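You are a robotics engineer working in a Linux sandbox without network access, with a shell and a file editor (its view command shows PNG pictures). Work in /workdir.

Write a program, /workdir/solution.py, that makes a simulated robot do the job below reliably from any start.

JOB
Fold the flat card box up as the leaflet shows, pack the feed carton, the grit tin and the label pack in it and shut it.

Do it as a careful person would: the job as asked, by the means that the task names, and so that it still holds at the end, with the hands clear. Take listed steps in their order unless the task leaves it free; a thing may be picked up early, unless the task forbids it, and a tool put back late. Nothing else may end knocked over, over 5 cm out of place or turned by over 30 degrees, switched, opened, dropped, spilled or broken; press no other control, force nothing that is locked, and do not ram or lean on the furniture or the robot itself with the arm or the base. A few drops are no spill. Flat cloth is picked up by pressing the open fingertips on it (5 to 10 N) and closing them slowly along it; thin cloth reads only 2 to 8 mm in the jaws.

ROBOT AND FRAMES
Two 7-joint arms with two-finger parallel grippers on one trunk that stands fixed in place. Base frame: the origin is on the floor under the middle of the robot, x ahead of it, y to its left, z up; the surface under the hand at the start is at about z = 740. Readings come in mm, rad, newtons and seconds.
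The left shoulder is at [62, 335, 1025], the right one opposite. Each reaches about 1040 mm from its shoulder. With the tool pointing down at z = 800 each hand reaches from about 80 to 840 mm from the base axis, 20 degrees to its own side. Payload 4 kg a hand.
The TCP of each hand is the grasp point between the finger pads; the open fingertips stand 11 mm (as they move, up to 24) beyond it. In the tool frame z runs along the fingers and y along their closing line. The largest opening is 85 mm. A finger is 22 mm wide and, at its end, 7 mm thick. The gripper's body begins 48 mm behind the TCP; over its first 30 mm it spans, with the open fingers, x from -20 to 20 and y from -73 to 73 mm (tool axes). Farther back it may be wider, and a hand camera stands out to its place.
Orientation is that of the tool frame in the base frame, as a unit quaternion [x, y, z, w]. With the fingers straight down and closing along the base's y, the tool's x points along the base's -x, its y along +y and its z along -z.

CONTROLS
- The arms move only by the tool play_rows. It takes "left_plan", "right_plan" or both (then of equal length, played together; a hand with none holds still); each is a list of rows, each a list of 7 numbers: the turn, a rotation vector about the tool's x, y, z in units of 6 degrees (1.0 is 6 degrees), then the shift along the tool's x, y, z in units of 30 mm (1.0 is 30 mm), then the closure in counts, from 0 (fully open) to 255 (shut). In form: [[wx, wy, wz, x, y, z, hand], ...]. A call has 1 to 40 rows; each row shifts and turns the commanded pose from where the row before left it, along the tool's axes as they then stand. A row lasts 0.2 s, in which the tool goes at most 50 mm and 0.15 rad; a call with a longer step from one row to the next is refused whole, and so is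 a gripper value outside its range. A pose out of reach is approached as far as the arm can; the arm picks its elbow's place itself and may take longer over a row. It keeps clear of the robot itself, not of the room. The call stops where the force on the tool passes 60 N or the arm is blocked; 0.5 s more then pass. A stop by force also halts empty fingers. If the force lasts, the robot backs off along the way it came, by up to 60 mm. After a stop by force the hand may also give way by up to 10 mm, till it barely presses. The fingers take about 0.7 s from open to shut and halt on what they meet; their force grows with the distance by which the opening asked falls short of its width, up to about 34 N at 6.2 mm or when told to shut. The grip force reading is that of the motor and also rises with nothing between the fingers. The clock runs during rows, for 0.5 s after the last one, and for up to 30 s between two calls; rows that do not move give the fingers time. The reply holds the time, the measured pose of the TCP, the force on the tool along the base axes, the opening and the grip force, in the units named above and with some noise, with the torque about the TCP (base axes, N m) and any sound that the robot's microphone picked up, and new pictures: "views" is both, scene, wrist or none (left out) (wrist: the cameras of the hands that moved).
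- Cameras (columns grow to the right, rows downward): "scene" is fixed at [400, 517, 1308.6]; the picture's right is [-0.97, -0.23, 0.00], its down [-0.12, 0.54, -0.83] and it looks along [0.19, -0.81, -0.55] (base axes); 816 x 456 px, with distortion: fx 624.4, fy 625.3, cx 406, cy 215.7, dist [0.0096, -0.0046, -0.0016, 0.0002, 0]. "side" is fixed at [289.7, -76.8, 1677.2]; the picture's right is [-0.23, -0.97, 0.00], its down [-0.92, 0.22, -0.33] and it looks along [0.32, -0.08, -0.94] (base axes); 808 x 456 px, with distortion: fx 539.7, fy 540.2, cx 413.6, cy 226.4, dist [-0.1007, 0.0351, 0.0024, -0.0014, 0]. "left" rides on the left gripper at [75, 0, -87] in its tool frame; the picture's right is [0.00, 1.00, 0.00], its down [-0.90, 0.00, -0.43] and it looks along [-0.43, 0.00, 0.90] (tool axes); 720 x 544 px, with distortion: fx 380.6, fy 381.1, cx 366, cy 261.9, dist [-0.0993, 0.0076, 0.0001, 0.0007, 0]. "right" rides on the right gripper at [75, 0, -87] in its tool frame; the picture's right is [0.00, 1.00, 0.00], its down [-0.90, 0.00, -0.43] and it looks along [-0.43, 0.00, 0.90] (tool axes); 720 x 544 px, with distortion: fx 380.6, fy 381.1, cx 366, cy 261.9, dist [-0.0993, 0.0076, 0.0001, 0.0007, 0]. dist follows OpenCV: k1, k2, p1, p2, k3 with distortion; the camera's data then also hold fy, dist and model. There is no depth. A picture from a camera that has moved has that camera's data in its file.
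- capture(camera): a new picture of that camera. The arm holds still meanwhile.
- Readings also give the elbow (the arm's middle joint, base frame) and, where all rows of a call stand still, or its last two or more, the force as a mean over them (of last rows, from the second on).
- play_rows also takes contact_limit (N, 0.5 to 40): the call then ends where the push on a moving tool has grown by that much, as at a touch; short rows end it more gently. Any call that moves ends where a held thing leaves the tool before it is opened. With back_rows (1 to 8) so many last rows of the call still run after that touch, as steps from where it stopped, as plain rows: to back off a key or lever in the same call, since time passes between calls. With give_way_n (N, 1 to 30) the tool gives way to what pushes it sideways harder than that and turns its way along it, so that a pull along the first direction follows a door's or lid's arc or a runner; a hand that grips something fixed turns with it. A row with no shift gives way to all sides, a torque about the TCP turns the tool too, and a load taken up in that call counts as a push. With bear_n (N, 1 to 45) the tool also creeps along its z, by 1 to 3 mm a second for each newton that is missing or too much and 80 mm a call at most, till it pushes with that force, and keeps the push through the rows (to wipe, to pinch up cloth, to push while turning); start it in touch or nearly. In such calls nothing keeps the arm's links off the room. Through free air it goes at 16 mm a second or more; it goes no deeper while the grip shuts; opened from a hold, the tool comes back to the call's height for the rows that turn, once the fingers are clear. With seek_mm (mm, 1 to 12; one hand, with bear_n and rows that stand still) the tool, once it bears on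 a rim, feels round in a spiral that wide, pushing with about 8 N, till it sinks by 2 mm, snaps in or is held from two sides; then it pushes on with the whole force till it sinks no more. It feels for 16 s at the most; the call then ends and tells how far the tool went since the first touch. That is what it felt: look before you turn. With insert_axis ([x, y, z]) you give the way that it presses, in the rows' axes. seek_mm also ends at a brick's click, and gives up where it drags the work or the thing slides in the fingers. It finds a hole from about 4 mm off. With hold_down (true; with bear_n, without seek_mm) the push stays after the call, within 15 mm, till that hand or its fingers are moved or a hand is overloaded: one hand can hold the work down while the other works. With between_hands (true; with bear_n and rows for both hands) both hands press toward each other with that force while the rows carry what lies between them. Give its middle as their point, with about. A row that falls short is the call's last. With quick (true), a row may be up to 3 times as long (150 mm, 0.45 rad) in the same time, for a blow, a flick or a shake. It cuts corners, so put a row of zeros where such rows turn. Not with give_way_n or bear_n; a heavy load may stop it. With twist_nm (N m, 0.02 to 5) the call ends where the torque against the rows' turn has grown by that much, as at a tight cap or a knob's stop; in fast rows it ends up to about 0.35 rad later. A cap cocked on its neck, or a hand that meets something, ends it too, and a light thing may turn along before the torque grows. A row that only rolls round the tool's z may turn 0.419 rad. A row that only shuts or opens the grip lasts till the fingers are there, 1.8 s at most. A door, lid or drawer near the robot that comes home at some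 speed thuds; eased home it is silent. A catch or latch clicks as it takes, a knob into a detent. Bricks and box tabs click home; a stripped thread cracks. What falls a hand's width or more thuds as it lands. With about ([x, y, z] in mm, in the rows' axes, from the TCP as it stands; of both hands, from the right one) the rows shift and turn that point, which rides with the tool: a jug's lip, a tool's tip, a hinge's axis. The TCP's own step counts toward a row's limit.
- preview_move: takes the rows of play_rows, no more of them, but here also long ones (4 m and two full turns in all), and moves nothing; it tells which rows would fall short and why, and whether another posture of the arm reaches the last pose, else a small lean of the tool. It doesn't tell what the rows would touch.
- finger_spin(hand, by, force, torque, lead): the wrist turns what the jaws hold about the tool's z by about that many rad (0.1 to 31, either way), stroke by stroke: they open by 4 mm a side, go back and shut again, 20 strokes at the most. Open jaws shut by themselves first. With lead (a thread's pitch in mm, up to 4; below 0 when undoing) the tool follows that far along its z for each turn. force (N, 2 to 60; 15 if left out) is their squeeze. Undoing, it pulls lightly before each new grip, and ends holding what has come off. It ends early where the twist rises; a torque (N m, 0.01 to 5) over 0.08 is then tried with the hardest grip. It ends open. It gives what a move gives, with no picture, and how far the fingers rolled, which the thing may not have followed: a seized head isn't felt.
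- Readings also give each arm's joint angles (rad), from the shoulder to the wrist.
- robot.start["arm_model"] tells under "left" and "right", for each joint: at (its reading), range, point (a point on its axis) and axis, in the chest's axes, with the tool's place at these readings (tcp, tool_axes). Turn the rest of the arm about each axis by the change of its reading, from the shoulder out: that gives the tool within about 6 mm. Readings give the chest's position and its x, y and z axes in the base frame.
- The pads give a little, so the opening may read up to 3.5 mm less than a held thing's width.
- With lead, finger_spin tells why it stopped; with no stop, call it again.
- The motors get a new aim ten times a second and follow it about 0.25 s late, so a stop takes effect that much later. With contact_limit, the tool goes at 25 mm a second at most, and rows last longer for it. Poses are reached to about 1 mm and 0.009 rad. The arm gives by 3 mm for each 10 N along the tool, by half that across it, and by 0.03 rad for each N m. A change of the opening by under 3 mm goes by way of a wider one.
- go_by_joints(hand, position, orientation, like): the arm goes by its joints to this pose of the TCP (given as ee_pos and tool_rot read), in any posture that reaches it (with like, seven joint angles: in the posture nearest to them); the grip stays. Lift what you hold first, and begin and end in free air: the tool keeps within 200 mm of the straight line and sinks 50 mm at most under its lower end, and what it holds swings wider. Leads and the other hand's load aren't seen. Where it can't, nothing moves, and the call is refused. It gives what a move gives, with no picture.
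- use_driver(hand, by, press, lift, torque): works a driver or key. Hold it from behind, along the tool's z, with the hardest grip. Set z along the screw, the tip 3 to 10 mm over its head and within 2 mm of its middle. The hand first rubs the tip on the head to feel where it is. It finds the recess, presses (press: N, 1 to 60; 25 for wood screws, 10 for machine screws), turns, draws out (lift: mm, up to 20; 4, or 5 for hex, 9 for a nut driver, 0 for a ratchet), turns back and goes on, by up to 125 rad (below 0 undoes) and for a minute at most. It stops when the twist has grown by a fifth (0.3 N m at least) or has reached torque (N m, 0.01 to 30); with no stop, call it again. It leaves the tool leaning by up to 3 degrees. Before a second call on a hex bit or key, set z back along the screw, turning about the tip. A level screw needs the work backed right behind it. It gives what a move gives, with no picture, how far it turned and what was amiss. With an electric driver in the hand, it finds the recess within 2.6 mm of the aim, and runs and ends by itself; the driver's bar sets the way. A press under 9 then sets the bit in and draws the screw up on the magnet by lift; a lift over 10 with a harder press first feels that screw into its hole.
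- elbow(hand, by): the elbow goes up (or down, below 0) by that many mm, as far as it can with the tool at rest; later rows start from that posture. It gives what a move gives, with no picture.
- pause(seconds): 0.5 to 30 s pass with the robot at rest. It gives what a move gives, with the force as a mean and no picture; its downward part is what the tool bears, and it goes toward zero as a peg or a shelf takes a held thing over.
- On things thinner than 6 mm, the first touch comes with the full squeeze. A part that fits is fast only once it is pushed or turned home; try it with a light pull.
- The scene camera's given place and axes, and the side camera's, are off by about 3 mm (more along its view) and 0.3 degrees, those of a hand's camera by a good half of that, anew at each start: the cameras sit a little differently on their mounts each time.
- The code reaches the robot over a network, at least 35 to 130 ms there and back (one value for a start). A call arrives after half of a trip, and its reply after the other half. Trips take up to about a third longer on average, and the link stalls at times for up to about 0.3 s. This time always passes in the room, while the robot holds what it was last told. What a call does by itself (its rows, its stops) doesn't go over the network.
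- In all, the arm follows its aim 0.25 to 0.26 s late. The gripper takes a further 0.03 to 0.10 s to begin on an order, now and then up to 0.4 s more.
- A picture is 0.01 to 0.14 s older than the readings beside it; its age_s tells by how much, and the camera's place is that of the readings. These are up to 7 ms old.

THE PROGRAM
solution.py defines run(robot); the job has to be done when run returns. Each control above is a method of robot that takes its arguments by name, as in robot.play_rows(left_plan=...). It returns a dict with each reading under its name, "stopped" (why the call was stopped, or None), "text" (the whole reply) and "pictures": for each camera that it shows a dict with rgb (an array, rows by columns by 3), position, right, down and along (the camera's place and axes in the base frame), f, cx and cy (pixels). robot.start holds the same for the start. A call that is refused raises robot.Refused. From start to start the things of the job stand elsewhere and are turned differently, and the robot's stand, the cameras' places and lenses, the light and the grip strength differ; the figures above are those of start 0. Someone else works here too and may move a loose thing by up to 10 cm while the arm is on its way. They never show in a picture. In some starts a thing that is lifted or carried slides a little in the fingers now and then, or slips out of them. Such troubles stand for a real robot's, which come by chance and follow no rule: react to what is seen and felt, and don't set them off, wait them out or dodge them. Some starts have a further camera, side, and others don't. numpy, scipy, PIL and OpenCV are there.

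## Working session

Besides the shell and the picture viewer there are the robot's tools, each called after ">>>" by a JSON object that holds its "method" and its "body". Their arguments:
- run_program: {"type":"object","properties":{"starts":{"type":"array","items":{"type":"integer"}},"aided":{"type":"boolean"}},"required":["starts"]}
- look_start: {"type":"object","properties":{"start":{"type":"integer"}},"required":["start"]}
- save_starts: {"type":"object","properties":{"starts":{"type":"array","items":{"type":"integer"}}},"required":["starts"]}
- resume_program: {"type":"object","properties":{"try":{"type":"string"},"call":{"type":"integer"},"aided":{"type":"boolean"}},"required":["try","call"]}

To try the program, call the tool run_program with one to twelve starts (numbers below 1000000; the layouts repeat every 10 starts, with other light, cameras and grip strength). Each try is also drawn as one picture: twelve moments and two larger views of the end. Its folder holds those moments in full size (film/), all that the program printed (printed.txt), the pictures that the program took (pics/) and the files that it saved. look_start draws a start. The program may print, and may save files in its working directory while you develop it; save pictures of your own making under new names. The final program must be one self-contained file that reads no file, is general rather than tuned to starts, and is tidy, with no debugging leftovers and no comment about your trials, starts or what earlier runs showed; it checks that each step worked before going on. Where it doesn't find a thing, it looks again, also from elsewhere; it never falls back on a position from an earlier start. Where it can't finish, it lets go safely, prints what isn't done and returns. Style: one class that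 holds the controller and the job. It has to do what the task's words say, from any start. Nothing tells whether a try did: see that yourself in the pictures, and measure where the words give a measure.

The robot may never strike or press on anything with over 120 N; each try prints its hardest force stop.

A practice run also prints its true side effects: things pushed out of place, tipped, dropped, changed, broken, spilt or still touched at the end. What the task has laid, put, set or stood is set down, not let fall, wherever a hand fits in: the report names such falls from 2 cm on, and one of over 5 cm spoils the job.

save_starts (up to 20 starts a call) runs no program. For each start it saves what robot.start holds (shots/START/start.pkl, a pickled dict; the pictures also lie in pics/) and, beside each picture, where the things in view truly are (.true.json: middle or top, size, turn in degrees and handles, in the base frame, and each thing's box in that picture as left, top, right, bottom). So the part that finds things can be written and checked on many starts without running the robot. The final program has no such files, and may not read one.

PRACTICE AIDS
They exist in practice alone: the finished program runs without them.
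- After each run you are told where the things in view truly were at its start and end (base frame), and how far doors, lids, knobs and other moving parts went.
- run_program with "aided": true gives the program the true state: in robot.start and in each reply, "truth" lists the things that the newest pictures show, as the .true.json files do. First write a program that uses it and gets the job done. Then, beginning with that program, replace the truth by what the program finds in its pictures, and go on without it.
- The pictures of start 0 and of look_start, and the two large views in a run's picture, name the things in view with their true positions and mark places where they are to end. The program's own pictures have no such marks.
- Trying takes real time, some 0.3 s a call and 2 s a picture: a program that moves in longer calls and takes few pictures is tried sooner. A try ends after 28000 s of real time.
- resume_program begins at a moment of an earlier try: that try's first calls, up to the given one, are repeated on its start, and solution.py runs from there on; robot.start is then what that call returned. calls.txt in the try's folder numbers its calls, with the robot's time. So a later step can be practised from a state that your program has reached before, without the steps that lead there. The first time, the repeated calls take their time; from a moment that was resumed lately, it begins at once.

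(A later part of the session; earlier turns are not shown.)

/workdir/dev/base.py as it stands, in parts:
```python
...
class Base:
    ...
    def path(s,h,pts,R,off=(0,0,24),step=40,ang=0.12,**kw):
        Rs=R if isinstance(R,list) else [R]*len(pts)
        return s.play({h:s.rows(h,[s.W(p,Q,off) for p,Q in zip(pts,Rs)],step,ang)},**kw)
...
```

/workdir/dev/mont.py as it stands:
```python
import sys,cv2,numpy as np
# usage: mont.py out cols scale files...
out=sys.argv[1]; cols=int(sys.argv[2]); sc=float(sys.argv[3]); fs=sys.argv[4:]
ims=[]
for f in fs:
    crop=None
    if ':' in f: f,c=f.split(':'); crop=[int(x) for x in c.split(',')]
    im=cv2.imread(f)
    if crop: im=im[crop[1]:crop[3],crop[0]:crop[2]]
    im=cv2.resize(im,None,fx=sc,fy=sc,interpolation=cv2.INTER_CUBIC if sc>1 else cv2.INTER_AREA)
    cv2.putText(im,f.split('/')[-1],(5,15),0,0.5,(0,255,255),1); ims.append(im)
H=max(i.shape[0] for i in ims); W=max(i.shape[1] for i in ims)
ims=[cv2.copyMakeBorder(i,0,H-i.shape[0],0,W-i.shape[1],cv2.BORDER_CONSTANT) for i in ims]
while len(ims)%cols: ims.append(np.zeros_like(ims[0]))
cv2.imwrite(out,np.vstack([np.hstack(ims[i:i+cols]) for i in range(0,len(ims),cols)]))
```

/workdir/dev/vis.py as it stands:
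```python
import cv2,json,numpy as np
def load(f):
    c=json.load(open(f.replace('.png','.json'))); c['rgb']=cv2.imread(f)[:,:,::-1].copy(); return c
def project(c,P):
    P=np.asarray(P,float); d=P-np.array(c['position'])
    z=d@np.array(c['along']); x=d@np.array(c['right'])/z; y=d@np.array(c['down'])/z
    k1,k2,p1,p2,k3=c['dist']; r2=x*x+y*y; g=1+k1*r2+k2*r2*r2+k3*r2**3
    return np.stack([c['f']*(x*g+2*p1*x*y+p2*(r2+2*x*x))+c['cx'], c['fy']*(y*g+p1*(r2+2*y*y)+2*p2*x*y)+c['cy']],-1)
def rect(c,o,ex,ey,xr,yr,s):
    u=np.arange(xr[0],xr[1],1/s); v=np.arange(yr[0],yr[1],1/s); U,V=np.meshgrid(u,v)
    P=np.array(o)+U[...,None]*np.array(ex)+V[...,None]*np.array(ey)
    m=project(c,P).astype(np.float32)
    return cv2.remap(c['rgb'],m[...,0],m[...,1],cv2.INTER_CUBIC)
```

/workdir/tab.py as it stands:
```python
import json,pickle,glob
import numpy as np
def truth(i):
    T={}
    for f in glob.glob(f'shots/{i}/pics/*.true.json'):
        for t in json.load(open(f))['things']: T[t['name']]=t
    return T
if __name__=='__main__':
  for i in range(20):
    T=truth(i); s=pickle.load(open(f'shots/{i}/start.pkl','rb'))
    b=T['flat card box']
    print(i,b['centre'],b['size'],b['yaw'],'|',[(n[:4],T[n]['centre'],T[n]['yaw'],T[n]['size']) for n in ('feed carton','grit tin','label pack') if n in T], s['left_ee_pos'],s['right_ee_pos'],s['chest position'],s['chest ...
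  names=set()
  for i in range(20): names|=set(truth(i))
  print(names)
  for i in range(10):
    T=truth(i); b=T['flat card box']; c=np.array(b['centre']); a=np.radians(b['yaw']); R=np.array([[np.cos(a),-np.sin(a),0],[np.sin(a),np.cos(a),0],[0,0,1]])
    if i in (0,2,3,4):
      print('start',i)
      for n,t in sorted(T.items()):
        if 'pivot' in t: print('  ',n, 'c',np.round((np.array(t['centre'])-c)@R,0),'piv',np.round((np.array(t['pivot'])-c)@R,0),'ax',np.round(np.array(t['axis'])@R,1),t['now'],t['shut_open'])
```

>>> {"method": "resume_program", "body": {"try": "039_start1", "call": 206, "aided": true}}

```text
start 1: the program ran to its end; ended at 592 s after 75 calls; force stops 0; side effects: none; picture: runs/048_start1/film.png
truly, at the start (base frame, mm): flat card box middle [533.0, -49.0, 741.0], turned 9.0 degrees; feed carton middle [764.0, 108.0, 749.0], turned 61.0 degrees; flat card box inside top [533.0, -47.0, 743.0], turned 9.0 degrees; grit tin middle [709.0, 216.0, 749.0], turned 13.0 degrees; label pack middle [724.0, -26.0, 749.0], turned -91.0 degrees; flat card box front wall middle [549.0, -144.0, 741.0], turned to -0.0 degrees (shut 90.0, open 0.0); flat card box wall top middle [553.0, -171.0, 741.0], turned to -0.0 degrees (shut 90.0, open 0.0); flat card box inner wall middle [557.0, -199.0, 741.0], turned to 0.0 degrees (shut 90.0, open 0.0); flat card box left front ear middle [444.0, -162.0, 741.0], turned to -0.0 degrees (shut 90.0, open 0.0); flat card box left side middle [428.0, -66.0, 741.0], turned to -0.0 degrees (shut 90.0, open 0.0); flat card box right front ear middle [653.0, -128.0, 741.0], turned to -0.0 degrees (shut 90.0, open 0.0); flat card box right side middle [638.0, -32.0, 741.0], turned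 to -0.0 degrees (shut 90.0, open 0.0); flat card box back wall middle [518.0, 46.0, 741.0], turned to -0.0 degrees (shut 90.0, open 0.0); flat card box left back ear middle [413.0, 29.0, 741.0], turned to 0.0 degrees (shut 90.0, open 0.0); flat card box lid flap middle [490.0, 221.0, 741.0], turned to 0.0 degrees (shut 90.0, open 0.0); flat card box right back ear middle [623.0, 63.0, 741.0], turned to 0.0 degrees (shut 90.0, open 0.0)
truly, at the end (base frame, mm): flat card box middle [544.0, -92.0, 741.0], turned 8.0 degrees; feed carton middle [764.0, 108.0, 749.0], turned 61.0 degrees; flat card box inside top [543.0, -90.0, 743.0], turned 8.0 degrees; grit tin middle [709.0, 216.0, 749.0], turned 13.0 degrees; label pack middle [724.0, -26.0, 749.0], turned -91.0 degrees; flat card box wall top middle [553.0, -160.0, 791.0], turned to 84.3 degrees (shut 90.0, open 0.0); flat card box lid middle [543.0, -85.0, 788.0], turned to 94.7 degrees (shut 90.0, open 0.0); flat card box inner wall middle [553.0, -156.0, 767.0], turned to 94.8 degrees (shut 90.0, open 0.0); flat card box front wall middle [554.0, -163.0, 766.0], turned to 89.4 degrees (shut 90.0, open 0.0); flat card box lid flap middle [552.0, -151.0, 765.0], turned to 85.0 degrees (shut 90.0, open 0.0); flat card box back wall middle [534.0, -20.0, 766.0], turned to 87.6 degrees (shut 90.0, open 0.0); flat card box right back ear middle [587.0, -16.0, 765.0], turned to 89.5 degrees (shut 90.0, open 0.0); flat card box right lid wing middle [617.0, -77.0, 769.0], turned to 95.9 degrees (shut 90.0, open 0.0); flat card box left lid wing middle [468.0, -98.0, 769.0], turned to 94.8 degrees (shut 90.0, open 0.0); flat card box right side middle [624.0, -80.0, 766.0], turned to 91.1 degrees (shut 90.0, open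 0.0); flat card box left side middle [463.0, -103.0, 766.0], turned to 89.6 degrees (shut 90.0, open 0.0)
truly, parts that move: flat card box front wall turns from 90 (shut) to 0 (open) degrees: -0 at the start, -0 to 89.5 on the way, 89.4 at the end; flat card box wall top turns from 90 (shut) to 0 (open) degrees: -0 at the start, -0 to 84.8 on the way, 84.3 at the end; flat card box inner wall turns from 90 (shut) to 0 (open) degrees: 0 at the start, 0 to 94.8 on the way, 94.8 at the end; flat card box left front ear turns from 90 (shut) to 0 (open) degrees: -0 at the start, -0 to -0 on the way, -0 at the end; flat card box left side turns from 90 (shut) to 0 (open) degrees: -0 at the start, -0 to 89.6 on the way, 89.6 at the end; flat card box right front ear turns from 90 (shut) to 0 (open) degrees: -0 at the start, -0 to 89.6 on the way, 89.6 at the end; flat card box right side turns from 90 (shut) to 0 (open) degrees: -0 at the start, -0 to 91.3 on the way, 91.1 at the end; flat card box back wall turns from 90 (shut) to 0 (open) degrees: -0 at the start, -0.2 to 90.6 on the way, 87.6 at the end
30 hold r:[ 1.6 14.1  4.8] F[-3.9  1.  15. ] [0, 0, 1] 8.0  fw=89.5 iw=94.5 lbe=93.3 lff=58.4 ls=89.1 rbe=93.6 rlw=96.1 rs=91.2 wt=84.7
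39 raised l:[  0.2 185.5 217.3] F[-0.  -0.1 -1.2] [2, 0, 1] 8.0  bw=33.9 lff=56.0 llw=95.2
46 brace r:[ -0.3 -66.1  55.6] F[-0.6 -0.2 10.6] [0, 0, 1] 8.0  
48 behind l:[ -1.1 213.4  26.7] F[-1.  -0.2 -0.2] [0, 0, 1] 8.0  
49 (45, 0, 66) l:[  1.4 176.3  92.4] F[-0.3  0.5 -1.4] r:[ -0.2 -66.4  55.7] F[-0.8 -0.6  9.4] [0, 0, 2] 8.0  bw=44.0 l=1.1
50 (75, 10, 60) l:[  2.   98.4 132.8] F[1.  0.4 0.2] r:[ -0.4 -67.3  55.8] F[-1.2 -0.6  9.7] [0, 0, 3] 8.0 1 bw=75.1 l=6.2
51 (89, 56, 55) l:[  0.6  -4.6 106.5] F[0.3 1.2 1.1] r:[ -0.3 -67.2  55.8] F[-0.6 -0.4  9.4] [0, 0, 3] 8.0 1 bw=90.6 l=54.6
54 up l:[ 0.3 -2.  97.2] F[-0.5  0.2  1. ] r:[  0.6 -81.  149.6] F[-0.5  0.6  0.6] [0, 0, 1] 8.0  l=59.1
55 taken l:[ 0.2 -2.2 96.6] F[0.4 0.  0.4] r:[  0.9 -51.4 102.1] F[ 1.1 -0.5  0.5] [0, 0, 1] 8.0  l=62.3
56 free l:[ 0.5 93.1 39.2] F[-0.   0.5 -0.5] r:[  0.8 -51.5 102.3] F[0.4 0.4 0.6] [-1, -2, 1] 8.0  
57 stop l:[-0.2 76.3 32.9] F[-0.1 -0.1  0. ] r:[  0.8 -51.5 102.3] F[ 0.8 -0.1  1.2] [-1, -2, 1] 8.0  
58 (63, 84) 35.3 l:[ 0.4 76.8 33.2] F[-0.   1.2  0. ] r:[  1.4 -43.3  95.5] F[ 0.3 -1.2  1.7] [0, 1, 1] 8.0  bw=89.6 l=63.0 lff=86.9
59 (63, 120) 25.4 l:[ 1.  78.3 33.3] F[ 0.1  3.2 -0.1] r:[  2.1 -37.9  94.5] F[ 0.4 -2.5  0.5] [1, 0, 1] 8.0  bw=86.6 l=67.0 lff=114.2
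60 (72, 120, 19, 24) 25.4 l:[ 0.7 76.8 33.2] F[1.2 2.  1.1] r:[  2.3 -41.6  76.5] F[-1.4 -1.7  1.6] [1, -1, 1] 8.0  bw=87.8 l=74.0 lff=118.9
61 (78, 106, 21, 18) 25.4 l:[ 0.8 77.  33.2] F[1.  2.3 0.5] r:[  1.9 -45.9  66.8] F[-0.7 -1.8  0.4] [1, -1, 1] 8.0  bw=87.1 l=80.9 lff=105.9
63 out l:[ 0.6 76.6 33.1] F[ 0.5 -0.6  0.7] r:[  2.  -55.2  61.3] F[-0.1 -0.5 -0.4] [0, -5, 1] 8.0  lbe=90.1 lff=92.8 rbe=91.4 rfe=89.6
64 81 r:[  2.3 -55.4  56.9] F[0.3 1.6 1.1] [0, -5, 1] 8.0  l=83.7 lbe=89.3 rbe=89.8
65 85 r:[  2.3 -56.4  50.5] F[-0.1 -0.2 -0.7] [1, -7, 1] 8.0  l=87.8 lff=90.6
66 88 r:[  1.2 -56.1  45.9] F[0.5 1.3 0.6] [1, -2, 1] 8.0  l=91.6 lff=87.9
67 90 r:[  1.8 -56.5  42.3] F[ 0.1 -0.1  0.8] [1, -2, 1] 8.0  l=93.0 lff=86.7
68 92 r:[  1.5 -56.1  40. ] F[ 0.4 -0.4  1.7] [1, -2, 1] 8.0  l=94.7 lff=85.0
70 off l:[ 0.6 76.4 33.1] F[0.8 0.2 0.3] r:[  1.4 -55.5 154.7] F[ 0.5 -0.4 -0.3] [1, -2, 1] 8.0  
71 off l:[ -0.3 131.3 148.7] F[-0.1  0.   1. ] r:[  1.5 -55.5 153.9] F[-0.3  0.2  0.3] [1, -2, 1] 8.0  
72 later l:[ -0.6 131.8 148.5] F[0.5 0.3 0.4] [1, -2, 1] 8.0
```

```bash
cd /workdir; ls runs/048_start1/pics; python dev/mont.py pics/m.png 2 0.8 runs/048_start1/pics/*right.png runs/048_start1/pics/$(ls runs/048_start1/pics | grep scene.png | tail -1) runs/048_start1/pics/$(ls runs/048_start1/pics | grep side.png | tail -1)
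```

```text
254_side.json
254_side.png
320_right.json
320_right.png
332_side.json
332_side.png
333_scene.json
333_scene.png
334_right.json
334_right.png
```

View /workdir/pics/m.png

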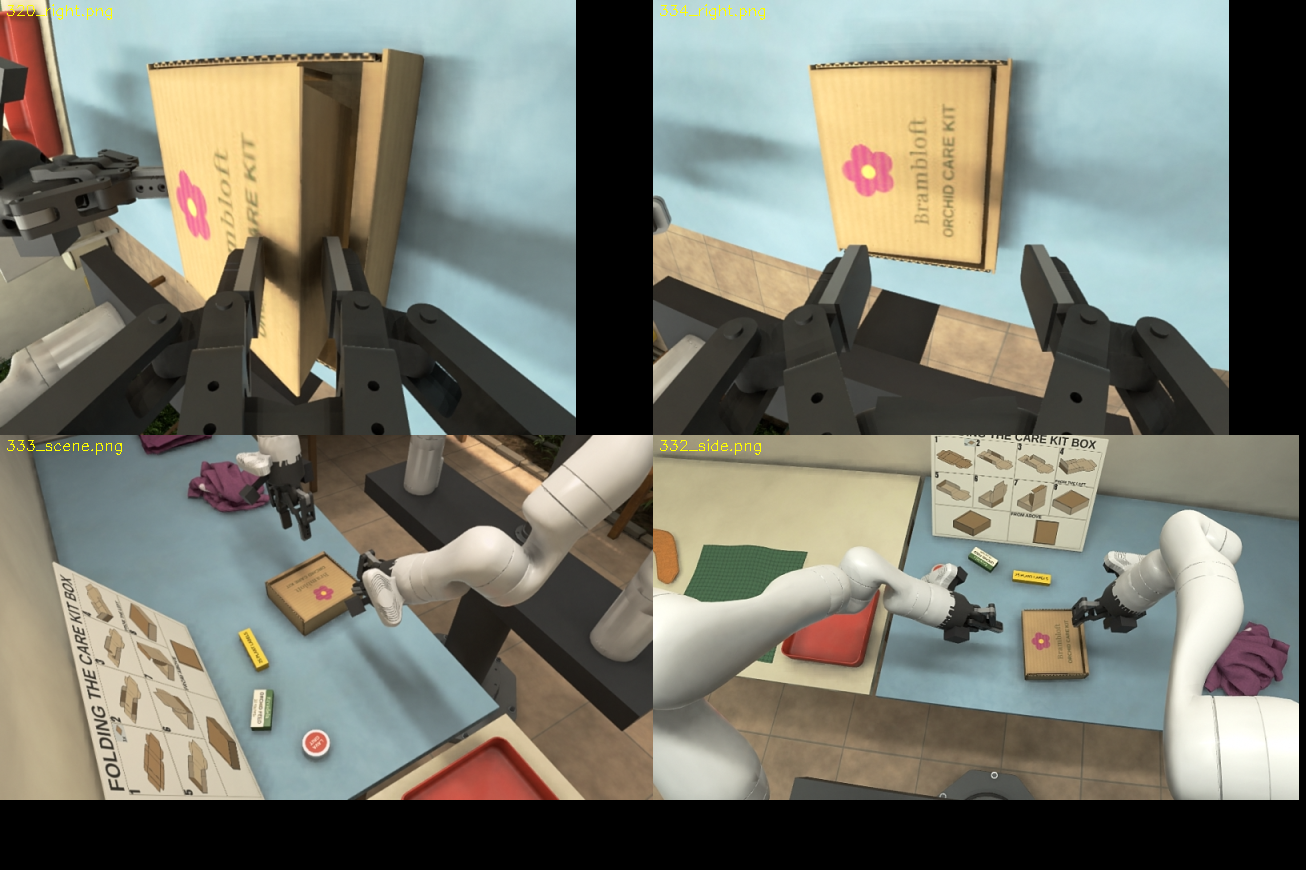

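```bash
cd /workdir; cat dev/top.py; python - <<'E'
from tab import *
for i in range(10):
    T=truth(i); b=T['flat card box']
    print(i,b['centre'][:2],b['yaw'],[(n[:4],T[n]['centre'][:2],T[n]['yaw']) for n in ('feed carton','grit tin','label pack') if n in T], [(n,t['centre'],t.get('yaw'),t.get('size')) for n,t in T.items() if not n.startswith(('flat','feed','grit','label'))])
T=truth(0)
for n in ('feed carton','grit tin','label pack','flat card box lid'): print(T[n])
s=pickle.load(open('shots/3/start.pkl','rb')); print(s.keys()); print(s['pictures']['left'].keys()); print(s['text'][:1500])
E
ls pics
```

```text
import sys; sys.path.insert(0,'dev'); sys.path.insert(0,'.')
from vis import *
import os
ims=[]
for i in range(10):
    f=f'shots/{i}/pics/000_scene.png'
    c=load(f)
    im=rect(c,[1000,500,740],[0,-1,0],[-1,0,0],(0,1100),(0,800),0.36)[:,:,::-1].copy()
    for x in range(300,1000,100):
        v=int((1000-x)*0.36); cv2.line(im,(0,v),(im.shape[1],v),(0,255,255) if x==500 else (90,90,90),1); cv2.putText(im,str(x),(0,v-2),0,0.35,(0,255,255),1)
    for y in range(-500,500,100):
        u=int((500-y)*0.36); cv2.line(im,(u,0),(u,im.shape[0]),(0,255,255) if y==0 else (90,90,90),1)
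    cv2.putText(im,str(i),(20,20),0,0.7,(0,0,255),2)
    ims.append(im)
ims+= [np.zeros_like(im)]*2
cv2.imwrite('pics/m.png',np.vstack([np.hstack(ims[i:i+4]) for i in (0,4,8)]))
0 [523.0, -253.0] -3.0 [('feed', [643.0, 53.0], 148.0), ('grit', [704.0, -104.0], -10.0), ('labe', [714.0, -265.0], -71.0)] []
1 [533.0, -49.0] 9.0 [('feed', [764.0, 108.0], 61.0), ('grit', [709.0, 216.0], 13.0), ('labe', [724.0, -26.0], -91.0)] []
2 [658.0, -100.0] -178.0 [('feed', [669.0, 166.0], 99.0), ('grit', [774.0, 182.0], 176.0), ('labe', [832.0, 28.0], 89.0)] []
3 [645.0, -249.0] -176.0 [('feed', [709.0, 132.0], 33.0), ('grit', [650.0, 24.0], 1.0), ('labe', [797.0, -161.0], 92.0)] []
4 [608.0, -64.0] 13.0 [('feed', [746.0, 172.0], 88.0), ('grit', [782.0, -36.0], -80.0), ('labe', [676.0, -314.0], -167.0)] []
5 [512.0, -74.0] -18.0 [('feed', [727.0, 192.0], 67.0), ('grit', [739.0, 82.0], -93.0), ('labe', [630.0, -259.0], -81.0)] []
6 [601.0, 90.0] 172.0 [('feed', [792.0, 202.0], -114.0), ('grit', [810.0, -68.0], -93.0), ('labe', [732.0, -230.0], -55.0)] [('red tray', [590.0, 465.0, 760.0], -90.0, [200.0, 220.0, 40.0])]
7 [576.0, -68.0] 175.0 [('feed', [691.0, 177.0], 178.0), ('grit', [774.0, -88.0], -1.0), ('labe', [791.0, 111.0], 71.0)] [('red tray', [590.0, 415.0, 760.0], -90.0, [200.0, 220.0, 40.0])]
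8 [543.0, -9.0] 179.0 [('feed', [729.0, 120.0], 158.0), ('grit', [748.0, 40.0], 23.0), ('labe', [741.0, -59.0], 75.0)] []
9 [470.0, 14.0] -179.0 [('feed', [697.0, 65.0], 150.0), ('grit', [661.0, -39.0], -87.0), ('labe', [702.0, -180.0], -69.0)] [('red tray', [490.0, 365.0, 760.0], -90.0, [200.0, 220.0, 40.0])]
{'name': 'feed carton', 'centre': [643.0, 53.0, 749.0], 'size': [75.0, 36.0, 18.0], 'yaw': 148.0, 'tilt': 0, 'foot_top_z': [740.0, 758.0], 'box': [309, 278, 363, 339]}
{'name': 'grit tin', 'centre': [704.0, -104.0, 749.0], 'size': [50.0, 50.0, 18.0], 'yaw': -10.0, 'tilt': 0, 'foot_top_z': [740.0, 758.0], 'box': [229, 329, 244, 362]}
{'name': 'label pack', 'centre': [714.0, -265.0, 749.0], 'size': [100.0, 26.0, 18.0], 'yaw': -71.0, 'tilt': 0, 'foot_top_z': [740.0, 758.0], 'box': [84, 328, 153, 369]}
{'name': 'flat card box lid', 'centre': [532.0, -66.0, 741.0], 'moves': 'turns', 'axis': [1.0, -0.05, 0.0], 'pivot': [529.0, -133.0, 741.0], 'now': -0.0, 'shut_open': [90.0, 0.0], 'box': [170, 157, 294, 287]}
dict_keys(['stopped', 'text', 't', 'left_ee_pos', 'left_tool_rot', 'left_force', 'left_torque', 'left_finger_gap', 'left_gripper_force', 'left_joint angles', 'left_elbow', 'right_ee_pos', 'right_tool_rot', 'right_force', 'right_torque', 'right_finger_gap', 'right_gripper_force', 'right_joint angles', 'right_elbow', 'chest position', 'chest axes', 'pictures', 'arm_model'])
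dict_keys(['position', 'right', 'down', 'along', 'f', 'cx', 'cy', 'fy', 'dist', 'model', 'age_s', 'rgb'])
t: 0.0
left_ee_pos: [532.4, 109.6, 983.9]
left_tool_rot: [-0.001, 1.0, 0.0, 0.0]
left_force: [0.1, -0.7, 0.2]
left_torque: [-0.01, 0.01, -0.01]
left_finger_gap: 85.3
left_gripper_force: 0.0
left_joint angles: [0.154, 0.606, -0.504, 1.297, 0.288, 1.311, 2.485]
left_elbow: [294.5, 300.5, 1372.1]
right_ee_pos: [532.2, -331.8, 991.7]
right_tool_rot: [0.0, 1.0, 0.0, 0.001]
right_force: [0.0, 0.7, 0.4]
right_torque: [0.02, 0.01, -0.02]
right_finger_gap: 85.3
right_gripper_force: 0.2
right_joint angles: [-0.632, 0.688, -1.136, 1.459, 0.625, 1.389, 2.616]
right_elbow: [264.4, -493.7, 1355.7]
chest position: [-0.1, -0.1, 1024.8]
chest axes: [[1.0, 0.0004, 0.0], [-0.0004, 1.0, 0.0], [0.0, 0.0, 1.0]]
leaf.png
m.png
rect013.png
rect017.png
sides.png
```

```bash
cd /workdir; cat > dev/top2.py <<'E'
import sys; sys.path.insert(0,'dev'); sys.path.insert(0,'.')
from vis import *
import os
ims=[]
for i in range(10):
    f=f'shots/{i}/pics/000_side.png'
    if not os.path.exists(f): f=f'shots/{i+10}/pics/000_side.png'
    if not os.path.exists(f): f=f'shots/{i}/pics/000_scene.png'
    c=load(f)
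    im=rect(c,[1050,500,740],[0,-1,0],[-1,0,0],(0,1150),(0,800),0.4)[:,:,::-1].copy()
    for x in range(300,1050,100):
        v=int((1050-x)*0.4); cv2.line(im,(0,v),(8,v),(0,255,255),1); cv2.putText(im,str(x),(0,v-2),0,0.35,(0,0,255),1)
    for y in range(-600,500,200):
        u=int((500-y)*0.4); cv2.line(im,(u,0),(u,8),(0,0,255),1); cv2.putText(im,str(y),(u,18),0,0.35,(0,0,255),1)
    cv2.putText(im,str(i),(30,40),0,0.7,(0,0,255),2)
    ims.append(im)
ims+= [np.zeros_like(im)]*2
cv2.imwrite('pics/m.png',np.vstack([np.hstack(ims[i:i+3]) for i in (0,3,6,9)]))
E
python dev/top2.py
```

```text
(no output)
```

View /workdir/pics/m.png

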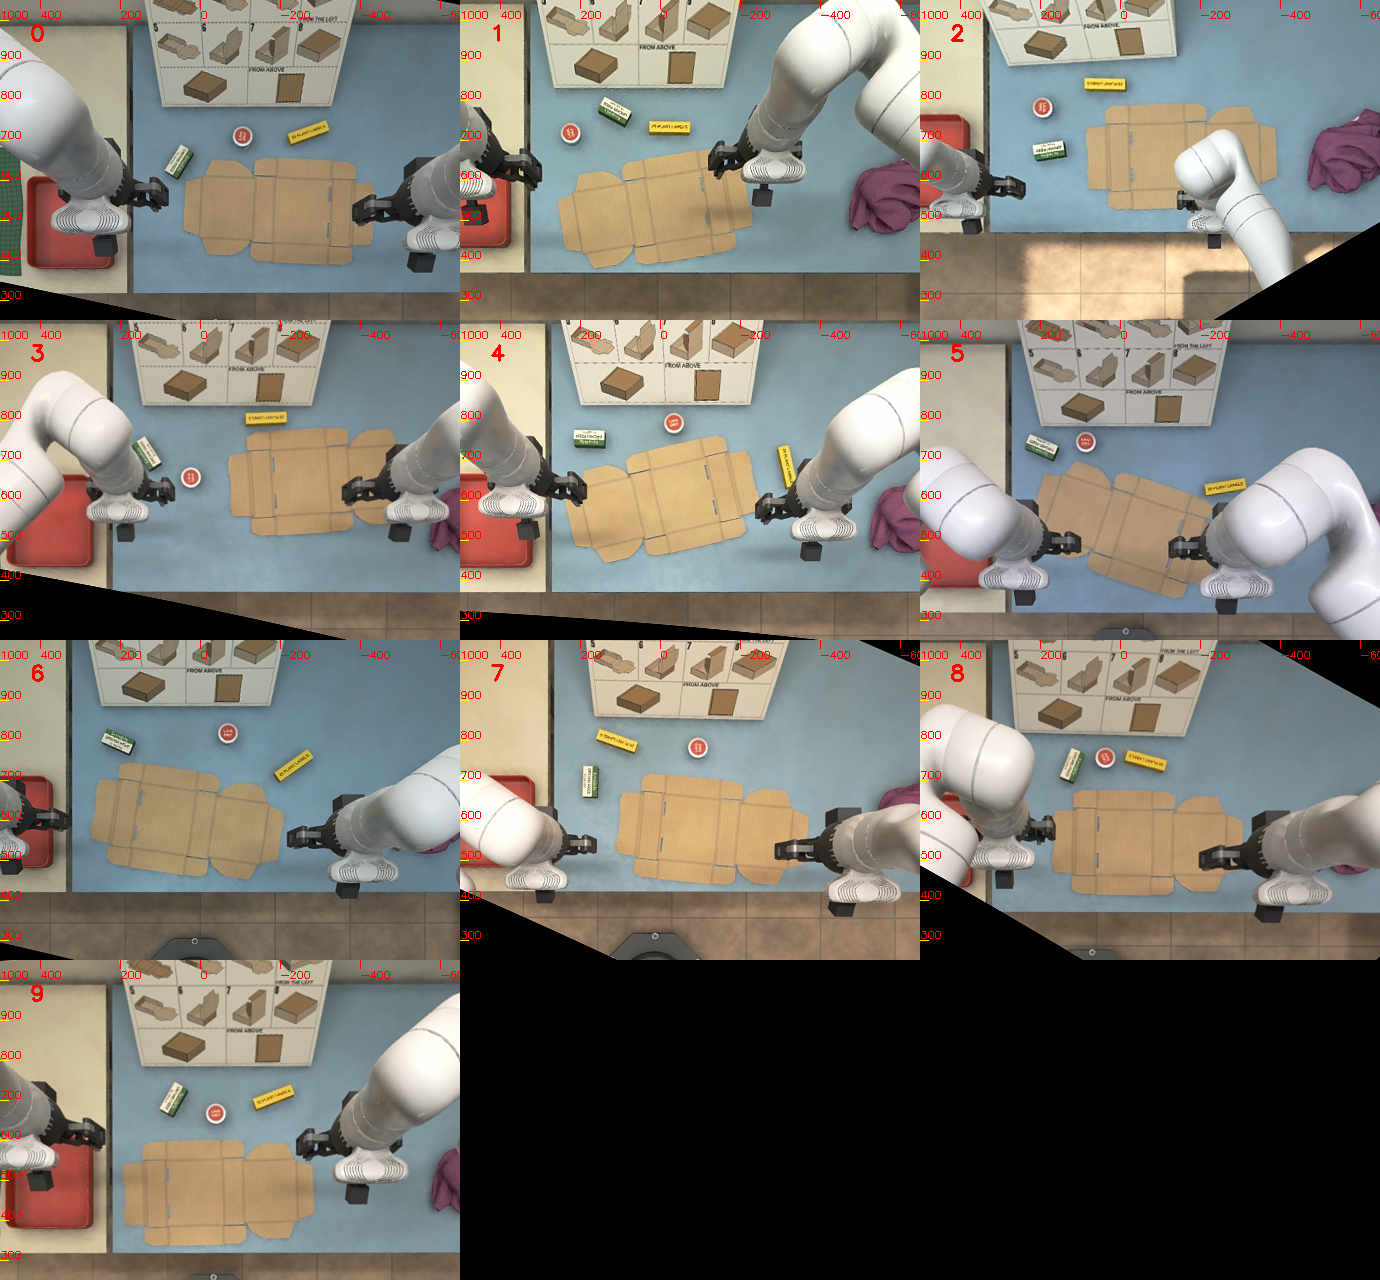

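```bash
cd /workdir; cat runs/*/printed.txt | grep '^   !' | sed 's/[0-9.]\+/N/g' | sort | uniq -c | sort -rn | head -20 | cut -c1-260
python dev/mont.py pics/m.png 4 0.55 $(for i in 0 2 4 5 7 9 12 16; do echo shots/$i/pics/000_left.png shots/$i/pics/000_right.png; done)
```

```text
     14    ! stopped in row N (right hand): the held thing left the tool; the commanded pose is now the measured one
      9    ! stops so far: N, the hardest at N N
      1    ! stopped in row N (right hand): the force on the tool changed by as much as was asked; the commanded pose now lies on the row's line, as far along as the tool got
      1    ! stopped in row N (left hand): the held thing left the tool; the commanded pose is now the measured one
      1    ! stopped in row N (left hand): the force on the tool passed its limit at N N (the readings are from after the stop); the commanded pose is now the measured one
      1    ! stopped in row N (left hand): the force on the tool changed by as much as was asked; the commanded pose now lies on the row's line, as far along as the tool got
      1    ! right hand out of reach, approached as far as the arm can: row N (row N: joint N at its end (N is at the shoulder); short by N mm and N rad)
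      1    ! left hand out of reach, approached as far as the arm can: row N (row N: joint N at its end (N is at the shoulder); short by N mm and N rad)
      1    ! heard: click, click
```

View /workdir/pics/m.png

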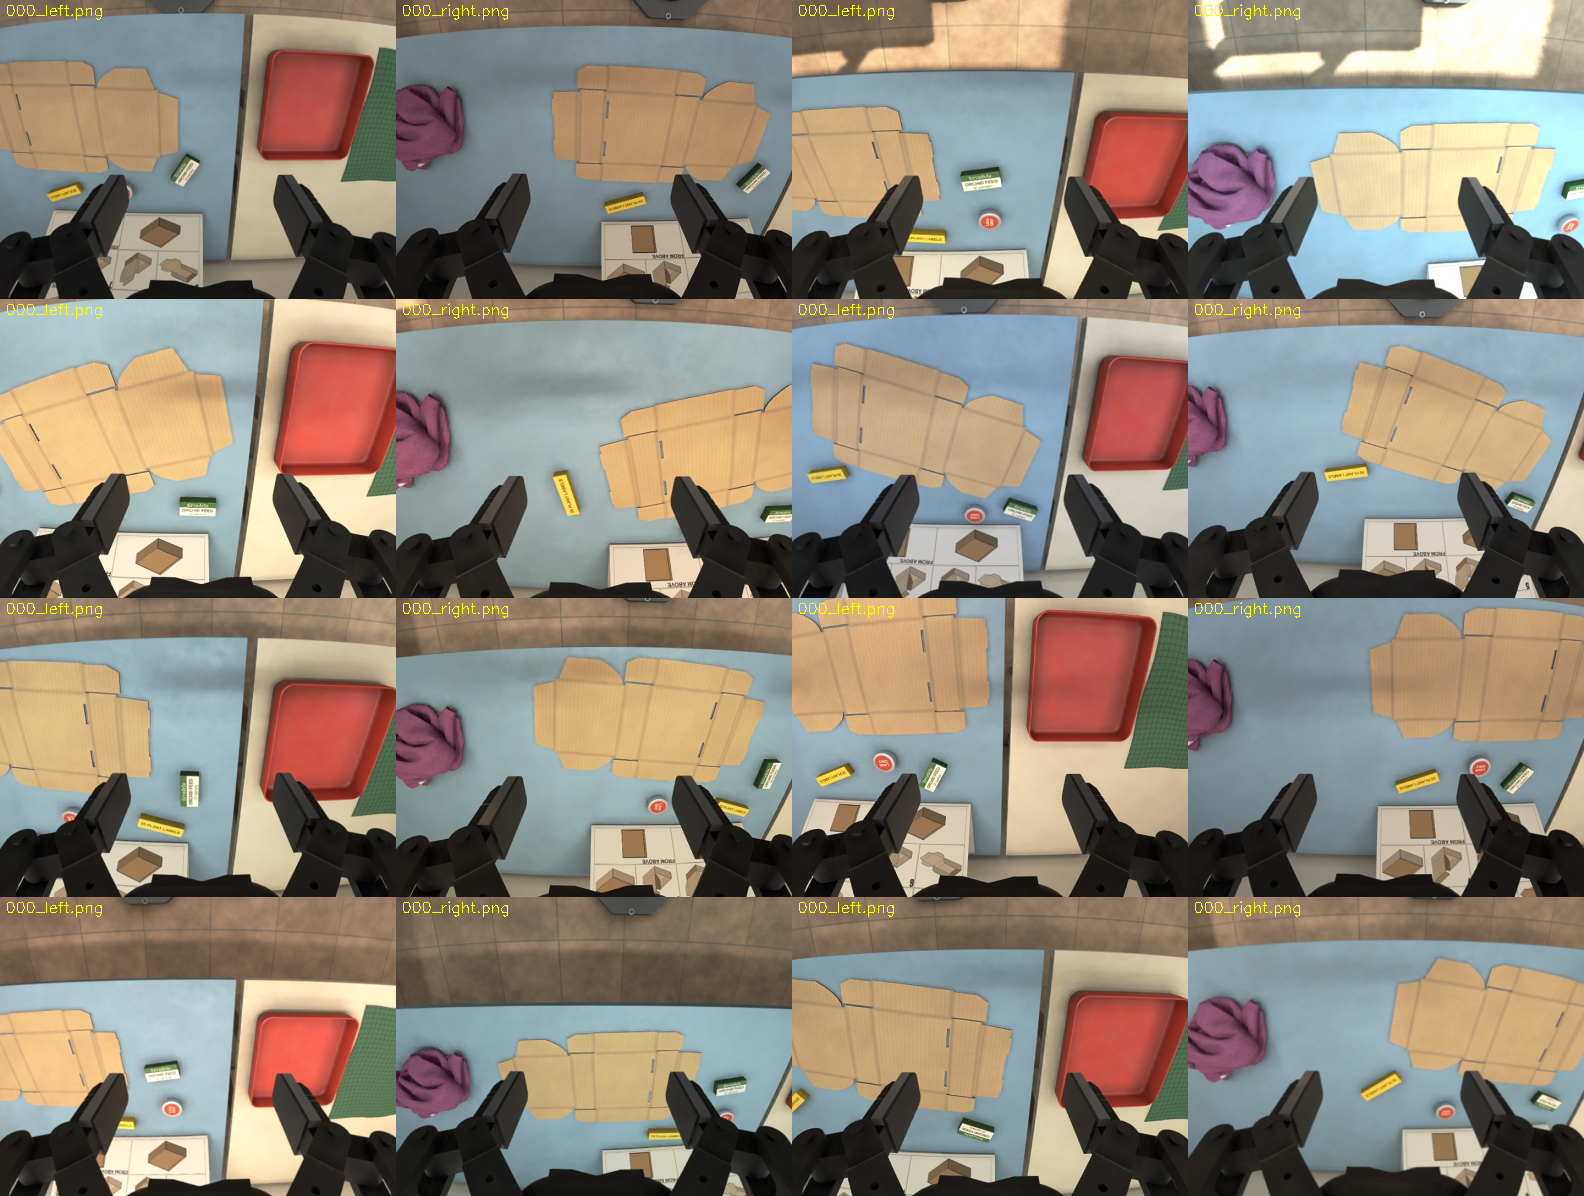

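```bash
cd /workdir; cat > dev/col.py <<'E'
import sys; sys.path.insert(0,'dev'); sys.path.insert(0,'.')
from vis import *; from tab import truth
import matplotlib
E
python -c "import matplotlib" ; cat > dev/col.py <<'E'
import sys; sys.path.insert(0,'dev'); sys.path.insert(0,'.')
from vis import *; from tab import truth
np.set_printoptions(precision=2,suppress=True,linewidth=200)
def samp(c,P):
    u=project(c,P); u=u[(u[:,0]>3)&(u[:,0]<716)&(u[:,1]>3)&(u[:,1]<540)].round().astype(int)
    v=c['rgb'][u[:,1],u[:,0]].astype(float); return v[v.max(1)>60]
def ch(v): 
    l=np.log(v+8); return np.c_[l[:,0]-l[:,1],l[:,1]-l[:,2]]
W=700; im=np.full((W,W,3),255,np.uint8)
def plot(v,col,r=1):
    for a,b in ch(v): cv2.circle(im,(int(250+a*300),int(520-b*300)),r,col,-1)
rng=np.random.default_rng(0)
for i in range(20):
    T=truth(i); b=T['flat card box']
    for h in ('left','right'):
        c=load(f'shots/{i}/pics/000_{h}.png')
        def box(t,sx,sy,z,n=60):
            a=np.radians(t['yaw']); R=np.array([[np.cos(a),-np.sin(a)],[np.sin(a),np.cos(a)]])
            return np.c_[(rng.uniform(-1,1,(n,2))*[sx,sy])@R.T+t['centre'][:2],np.full(n,z)]
        card=samp(c,box(b,70,150,743)); rgb=c['rgb'].reshape(-1,3).astype(float); k=ch(rgb); m=(k.sum(1)<-0.1)&(k[:,0]<-0.05)&(rgb.max(1)>70)
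        tab=rgb[m]; 
        if len(card)>10: print(i,h[0],'card',np.median(card,0),np.median(ch(card),0),'table',np.median(tab,0),np.median(ch(tab),0),np.std(ch(tab),0))
        t0=np.median(ch(tab),0)
        plot(card[:15],(60,140,200)); plot(tab[rng.integers(0,len(tab),15)],(200,120,60))
        for n,col,s in (('label pack',(0,200,220),(45,10)),('grit tin',(0,0,220),(15,15)),('feed carton',(0,140,0),(33,15))):
            if n in T: plot(samp(c,box(T[n],*s,758,25)),col)
        plot(c['rgb'][480:540:12,20:120:20].reshape(-1,3).astype(float),(0,0,0))
for a in np.arange(-0.5,1.6,0.5):
    cv2.line(im,(int(250+a*300),0),(int(250+a*300),W),(200,200,200)); cv2.line(im,(0,int(520-a*300)),(W,int(520-a*300)),(200,200,200))
cv2.imwrite('pics/m.png',im)
E
python dev/col.py
```

```text
0 l card [182. 148. 107.] [0.2 0.3] table [123. 143. 153.] [-0.15 -0.06] [0.01 0.01]
0 r card [183. 143. 102.] [0.23 0.31] table [118. 133. 139.] [-0.11 -0.04] [0.01 0.01]
1 l card [200. 168. 117.] [0.17 0.34] table [143. 172. 178.] [-0.17 -0.03] [0.01 0.01]
1 r card [218.5 186.  127. ] [0.15 0.36] table [140. 168. 173.] [-0.18 -0.02] [0.01 0.01]
2 l card [211.5 173.5 125. ] [0.19 0.31] table [144. 170. 180.] [-0.16 -0.05] [0.01 0.01]
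2 r card [252.  234.5 183. ] [0.07 0.24] table [163. 214. 242.] [-0.26 -0.11] [0.03 0.04]
3 l card [214. 181. 136.] [0.16 0.27] table [143. 173. 194.] [-0.18 -0.11] [0.02 0.02]
3 r card [211. 174. 127.] [0.18 0.3 ] table [137. 162. 175.] [-0.16 -0.07] [0.01 0.01]
4 l card [245. 201. 136.] [0.19 0.37] table [169. 193. 196.] [-0.13 -0.02] [0.01 0.01]
4 r card [233. 185. 123.] [0.22 0.39] table [158. 176. 176.] [-0.1  -0.01] [0.01 0.01]
5 l card [198.  170.5 132. ] [0.14 0.24] table [132. 162. 188.] [-0.19 -0.14] [0.03 0.05]
5 r card [214.  179.  130.5] [0.17 0.3 ] table [146. 174. 189.] [-0.16 -0.08] [0.01 0.01]
6 l card [182.5 162.  121. ] [0.11 0.28] table [122. 155. 171.] [-0.24 -0.1 ] [0.06 0.13]
6 r card [193.5 162.5 116.5] [0.17 0.32] table [126. 152. 161.] [-0.17 -0.06] [0.01 0.01]
7 l card [220.5 187.  130. ] [0.16 0.34] table [150. 177. 186.] [-0.15 -0.04] [0.01 0.01]
7 r card [218. 180. 122.] [0.18 0.37] table [143. 165. 166.] [-0.14 -0.01] [0.01 0.01]
8 l card [225. 194. 141.] [0.14 0.3 ] table [151. 182. 198.] [-0.18 -0.08] [0.02 0.01]
8 r card [201.  171.5 124. ] [0.15 0.31] table [132. 160. 174.] [-0.17 -0.08] [0.02 0.01]
9 l card [206.5 164.  119. ] [0.22 0.3 ] table [146. 167. 174.] [-0.13 -0.04] [0.01 0.01]
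9 r card [183.  145.5 106. ] [0.22 0.3 ] table [127. 145. 154.] [-0.13 -0.06] [0.01 0.01]
10 l card [146. 124.  92.] [0.15 0.28] table [ 99. 121. 132.] [-0.19 -0.08] [0.02 0.02]
10 r card [189. 166. 128.] [0.12 0.25] table [124. 156. 175.] [-0.21 -0.11] [0.02 0.01]
11 l card [194. 157. 113.] [0.19 0.32] table [130. 152. 162.] [-0.15 -0.06] [0.01 0.01]
11 r card [218.5 186.5 135. ] [0.15 0.3 ] table [144. 174. 190.] [-0.18 -0.08] [0.02 0.01]
12 l card [245.5 198.  137. ] [0.21 0.35] table [177. 200. 207.] [-0.11 -0.03] [0.01 0.01]
12 r card [203. 177. 125.] [0.13 0.34] table [140. 171. 180.] [-0.18 -0.05] [0.01 0.01]
13 l card [248. 200. 133.] [0.2  0.37] table [122. 139. 143.] [-0.12 -0.02] [0.01 0.01]
13 r card [252. 201. 136.] [0.21 0.36] table [106. 118. 122.] [-0.1  -0.03] [0.01 0.01]
14 l card [153. 141. 112.] [0.08 0.22] table [102. 135. 158.] [-0.27 -0.15] [0.04 0.07]
14 r card [173. 149. 115.] [0.14 0.24] table [109. 134. 152.] [-0.19 -0.12] [0.02 0.01]
15 l card [254. 232. 168.] [0.09 0.31] table [194. 226. 234.] [-0.15 -0.03] [0.02 0.01]
15 r card [240. 221. 162.] [0.08 0.3 ] table [176. 215. 225.] [-0.19 -0.04] [0.02 0.01]
16 l card [196. 163. 116.] [0.18 0.32] table [131. 157. 166.] [-0.17 -0.05] [0.01 0.01]
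16 r card [210.5 172.  122. ] [0.19 0.33] table [138. 160. 168.] [-0.15 -0.04] [0.01 0.01]
17 l card [211.  187.5 139. ] [0.12 0.28] table [139. 175. 193.] [-0.23 -0.09] [0.07 0.11]
17 r card [174. 140.  98.] [0.21 0.34] table [109. 126. 131.] [-0.14 -0.04] [0.02 0.01]
18 l card [180.5 149.5 106. ] [0.18 0.32] table [117. 139. 147.] [-0.16 -0.05] [0.01 0.01]
18 r card [187.5 160.  111. ] [0.15 0.35] table [121. 148. 152.] [-0.18 -0.03] [0.02 0.01]
19 l card [194.  160.5 118. ] [0.18 0.29] table [136. 163. 176.] [-0.17 -0.08] [0.02 0.01]
19 r card [188.5 153.  112. ] [0.19 0.3 ] table [126. 148. 160.] [-0.15 -0.07] [0.01 0.01]Traceback (most recent call last):
  File "<string>", line 1, in <module>
    import matplotlib
ModuleNotFoundError: No module named 'matplotlib'
```

View /workdir/pics/m.png

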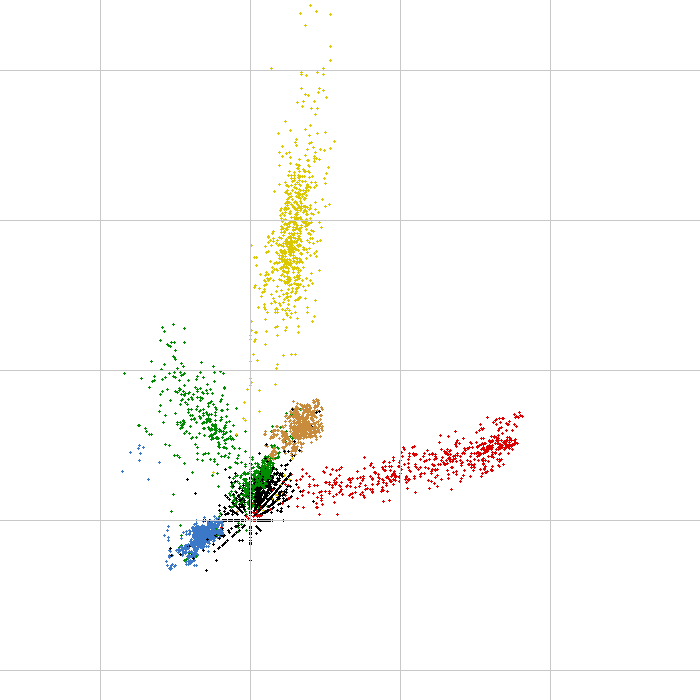

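```bash
cd /workdir; python dev/mont.py pics/m.png 3 2.2 shots/9/pics/000_left.png:30,250,290,390 shots/2/pics/000_left.png:170,290,430,460 shots/15/pics/000_left.png:230,300,490,460 shots/13/pics/000_left.png:150,180,410,350 shots/14/pics/000_left.png:200,300,460,470 shots/8/pics/000_left.png:60,290,320,460
python - <<'E'
import sys; sys.path.insert(0,'dev')
from vis import *
import cv2
a=cv2.imread('pics/m.png'); b=np.hstack([cv2.resize(cv2.imread(f),(a.shape[1]//3,320)) for f in ('shots/13/pics/000_left.png','shots/13/pics/000_scene.png','shots/3/pics/000_scene.png')])
cv2.imwrite('pics/m.png',np.vstack([a[:,:b.shape[1]],b]))
E
```

```text
(no output)
```

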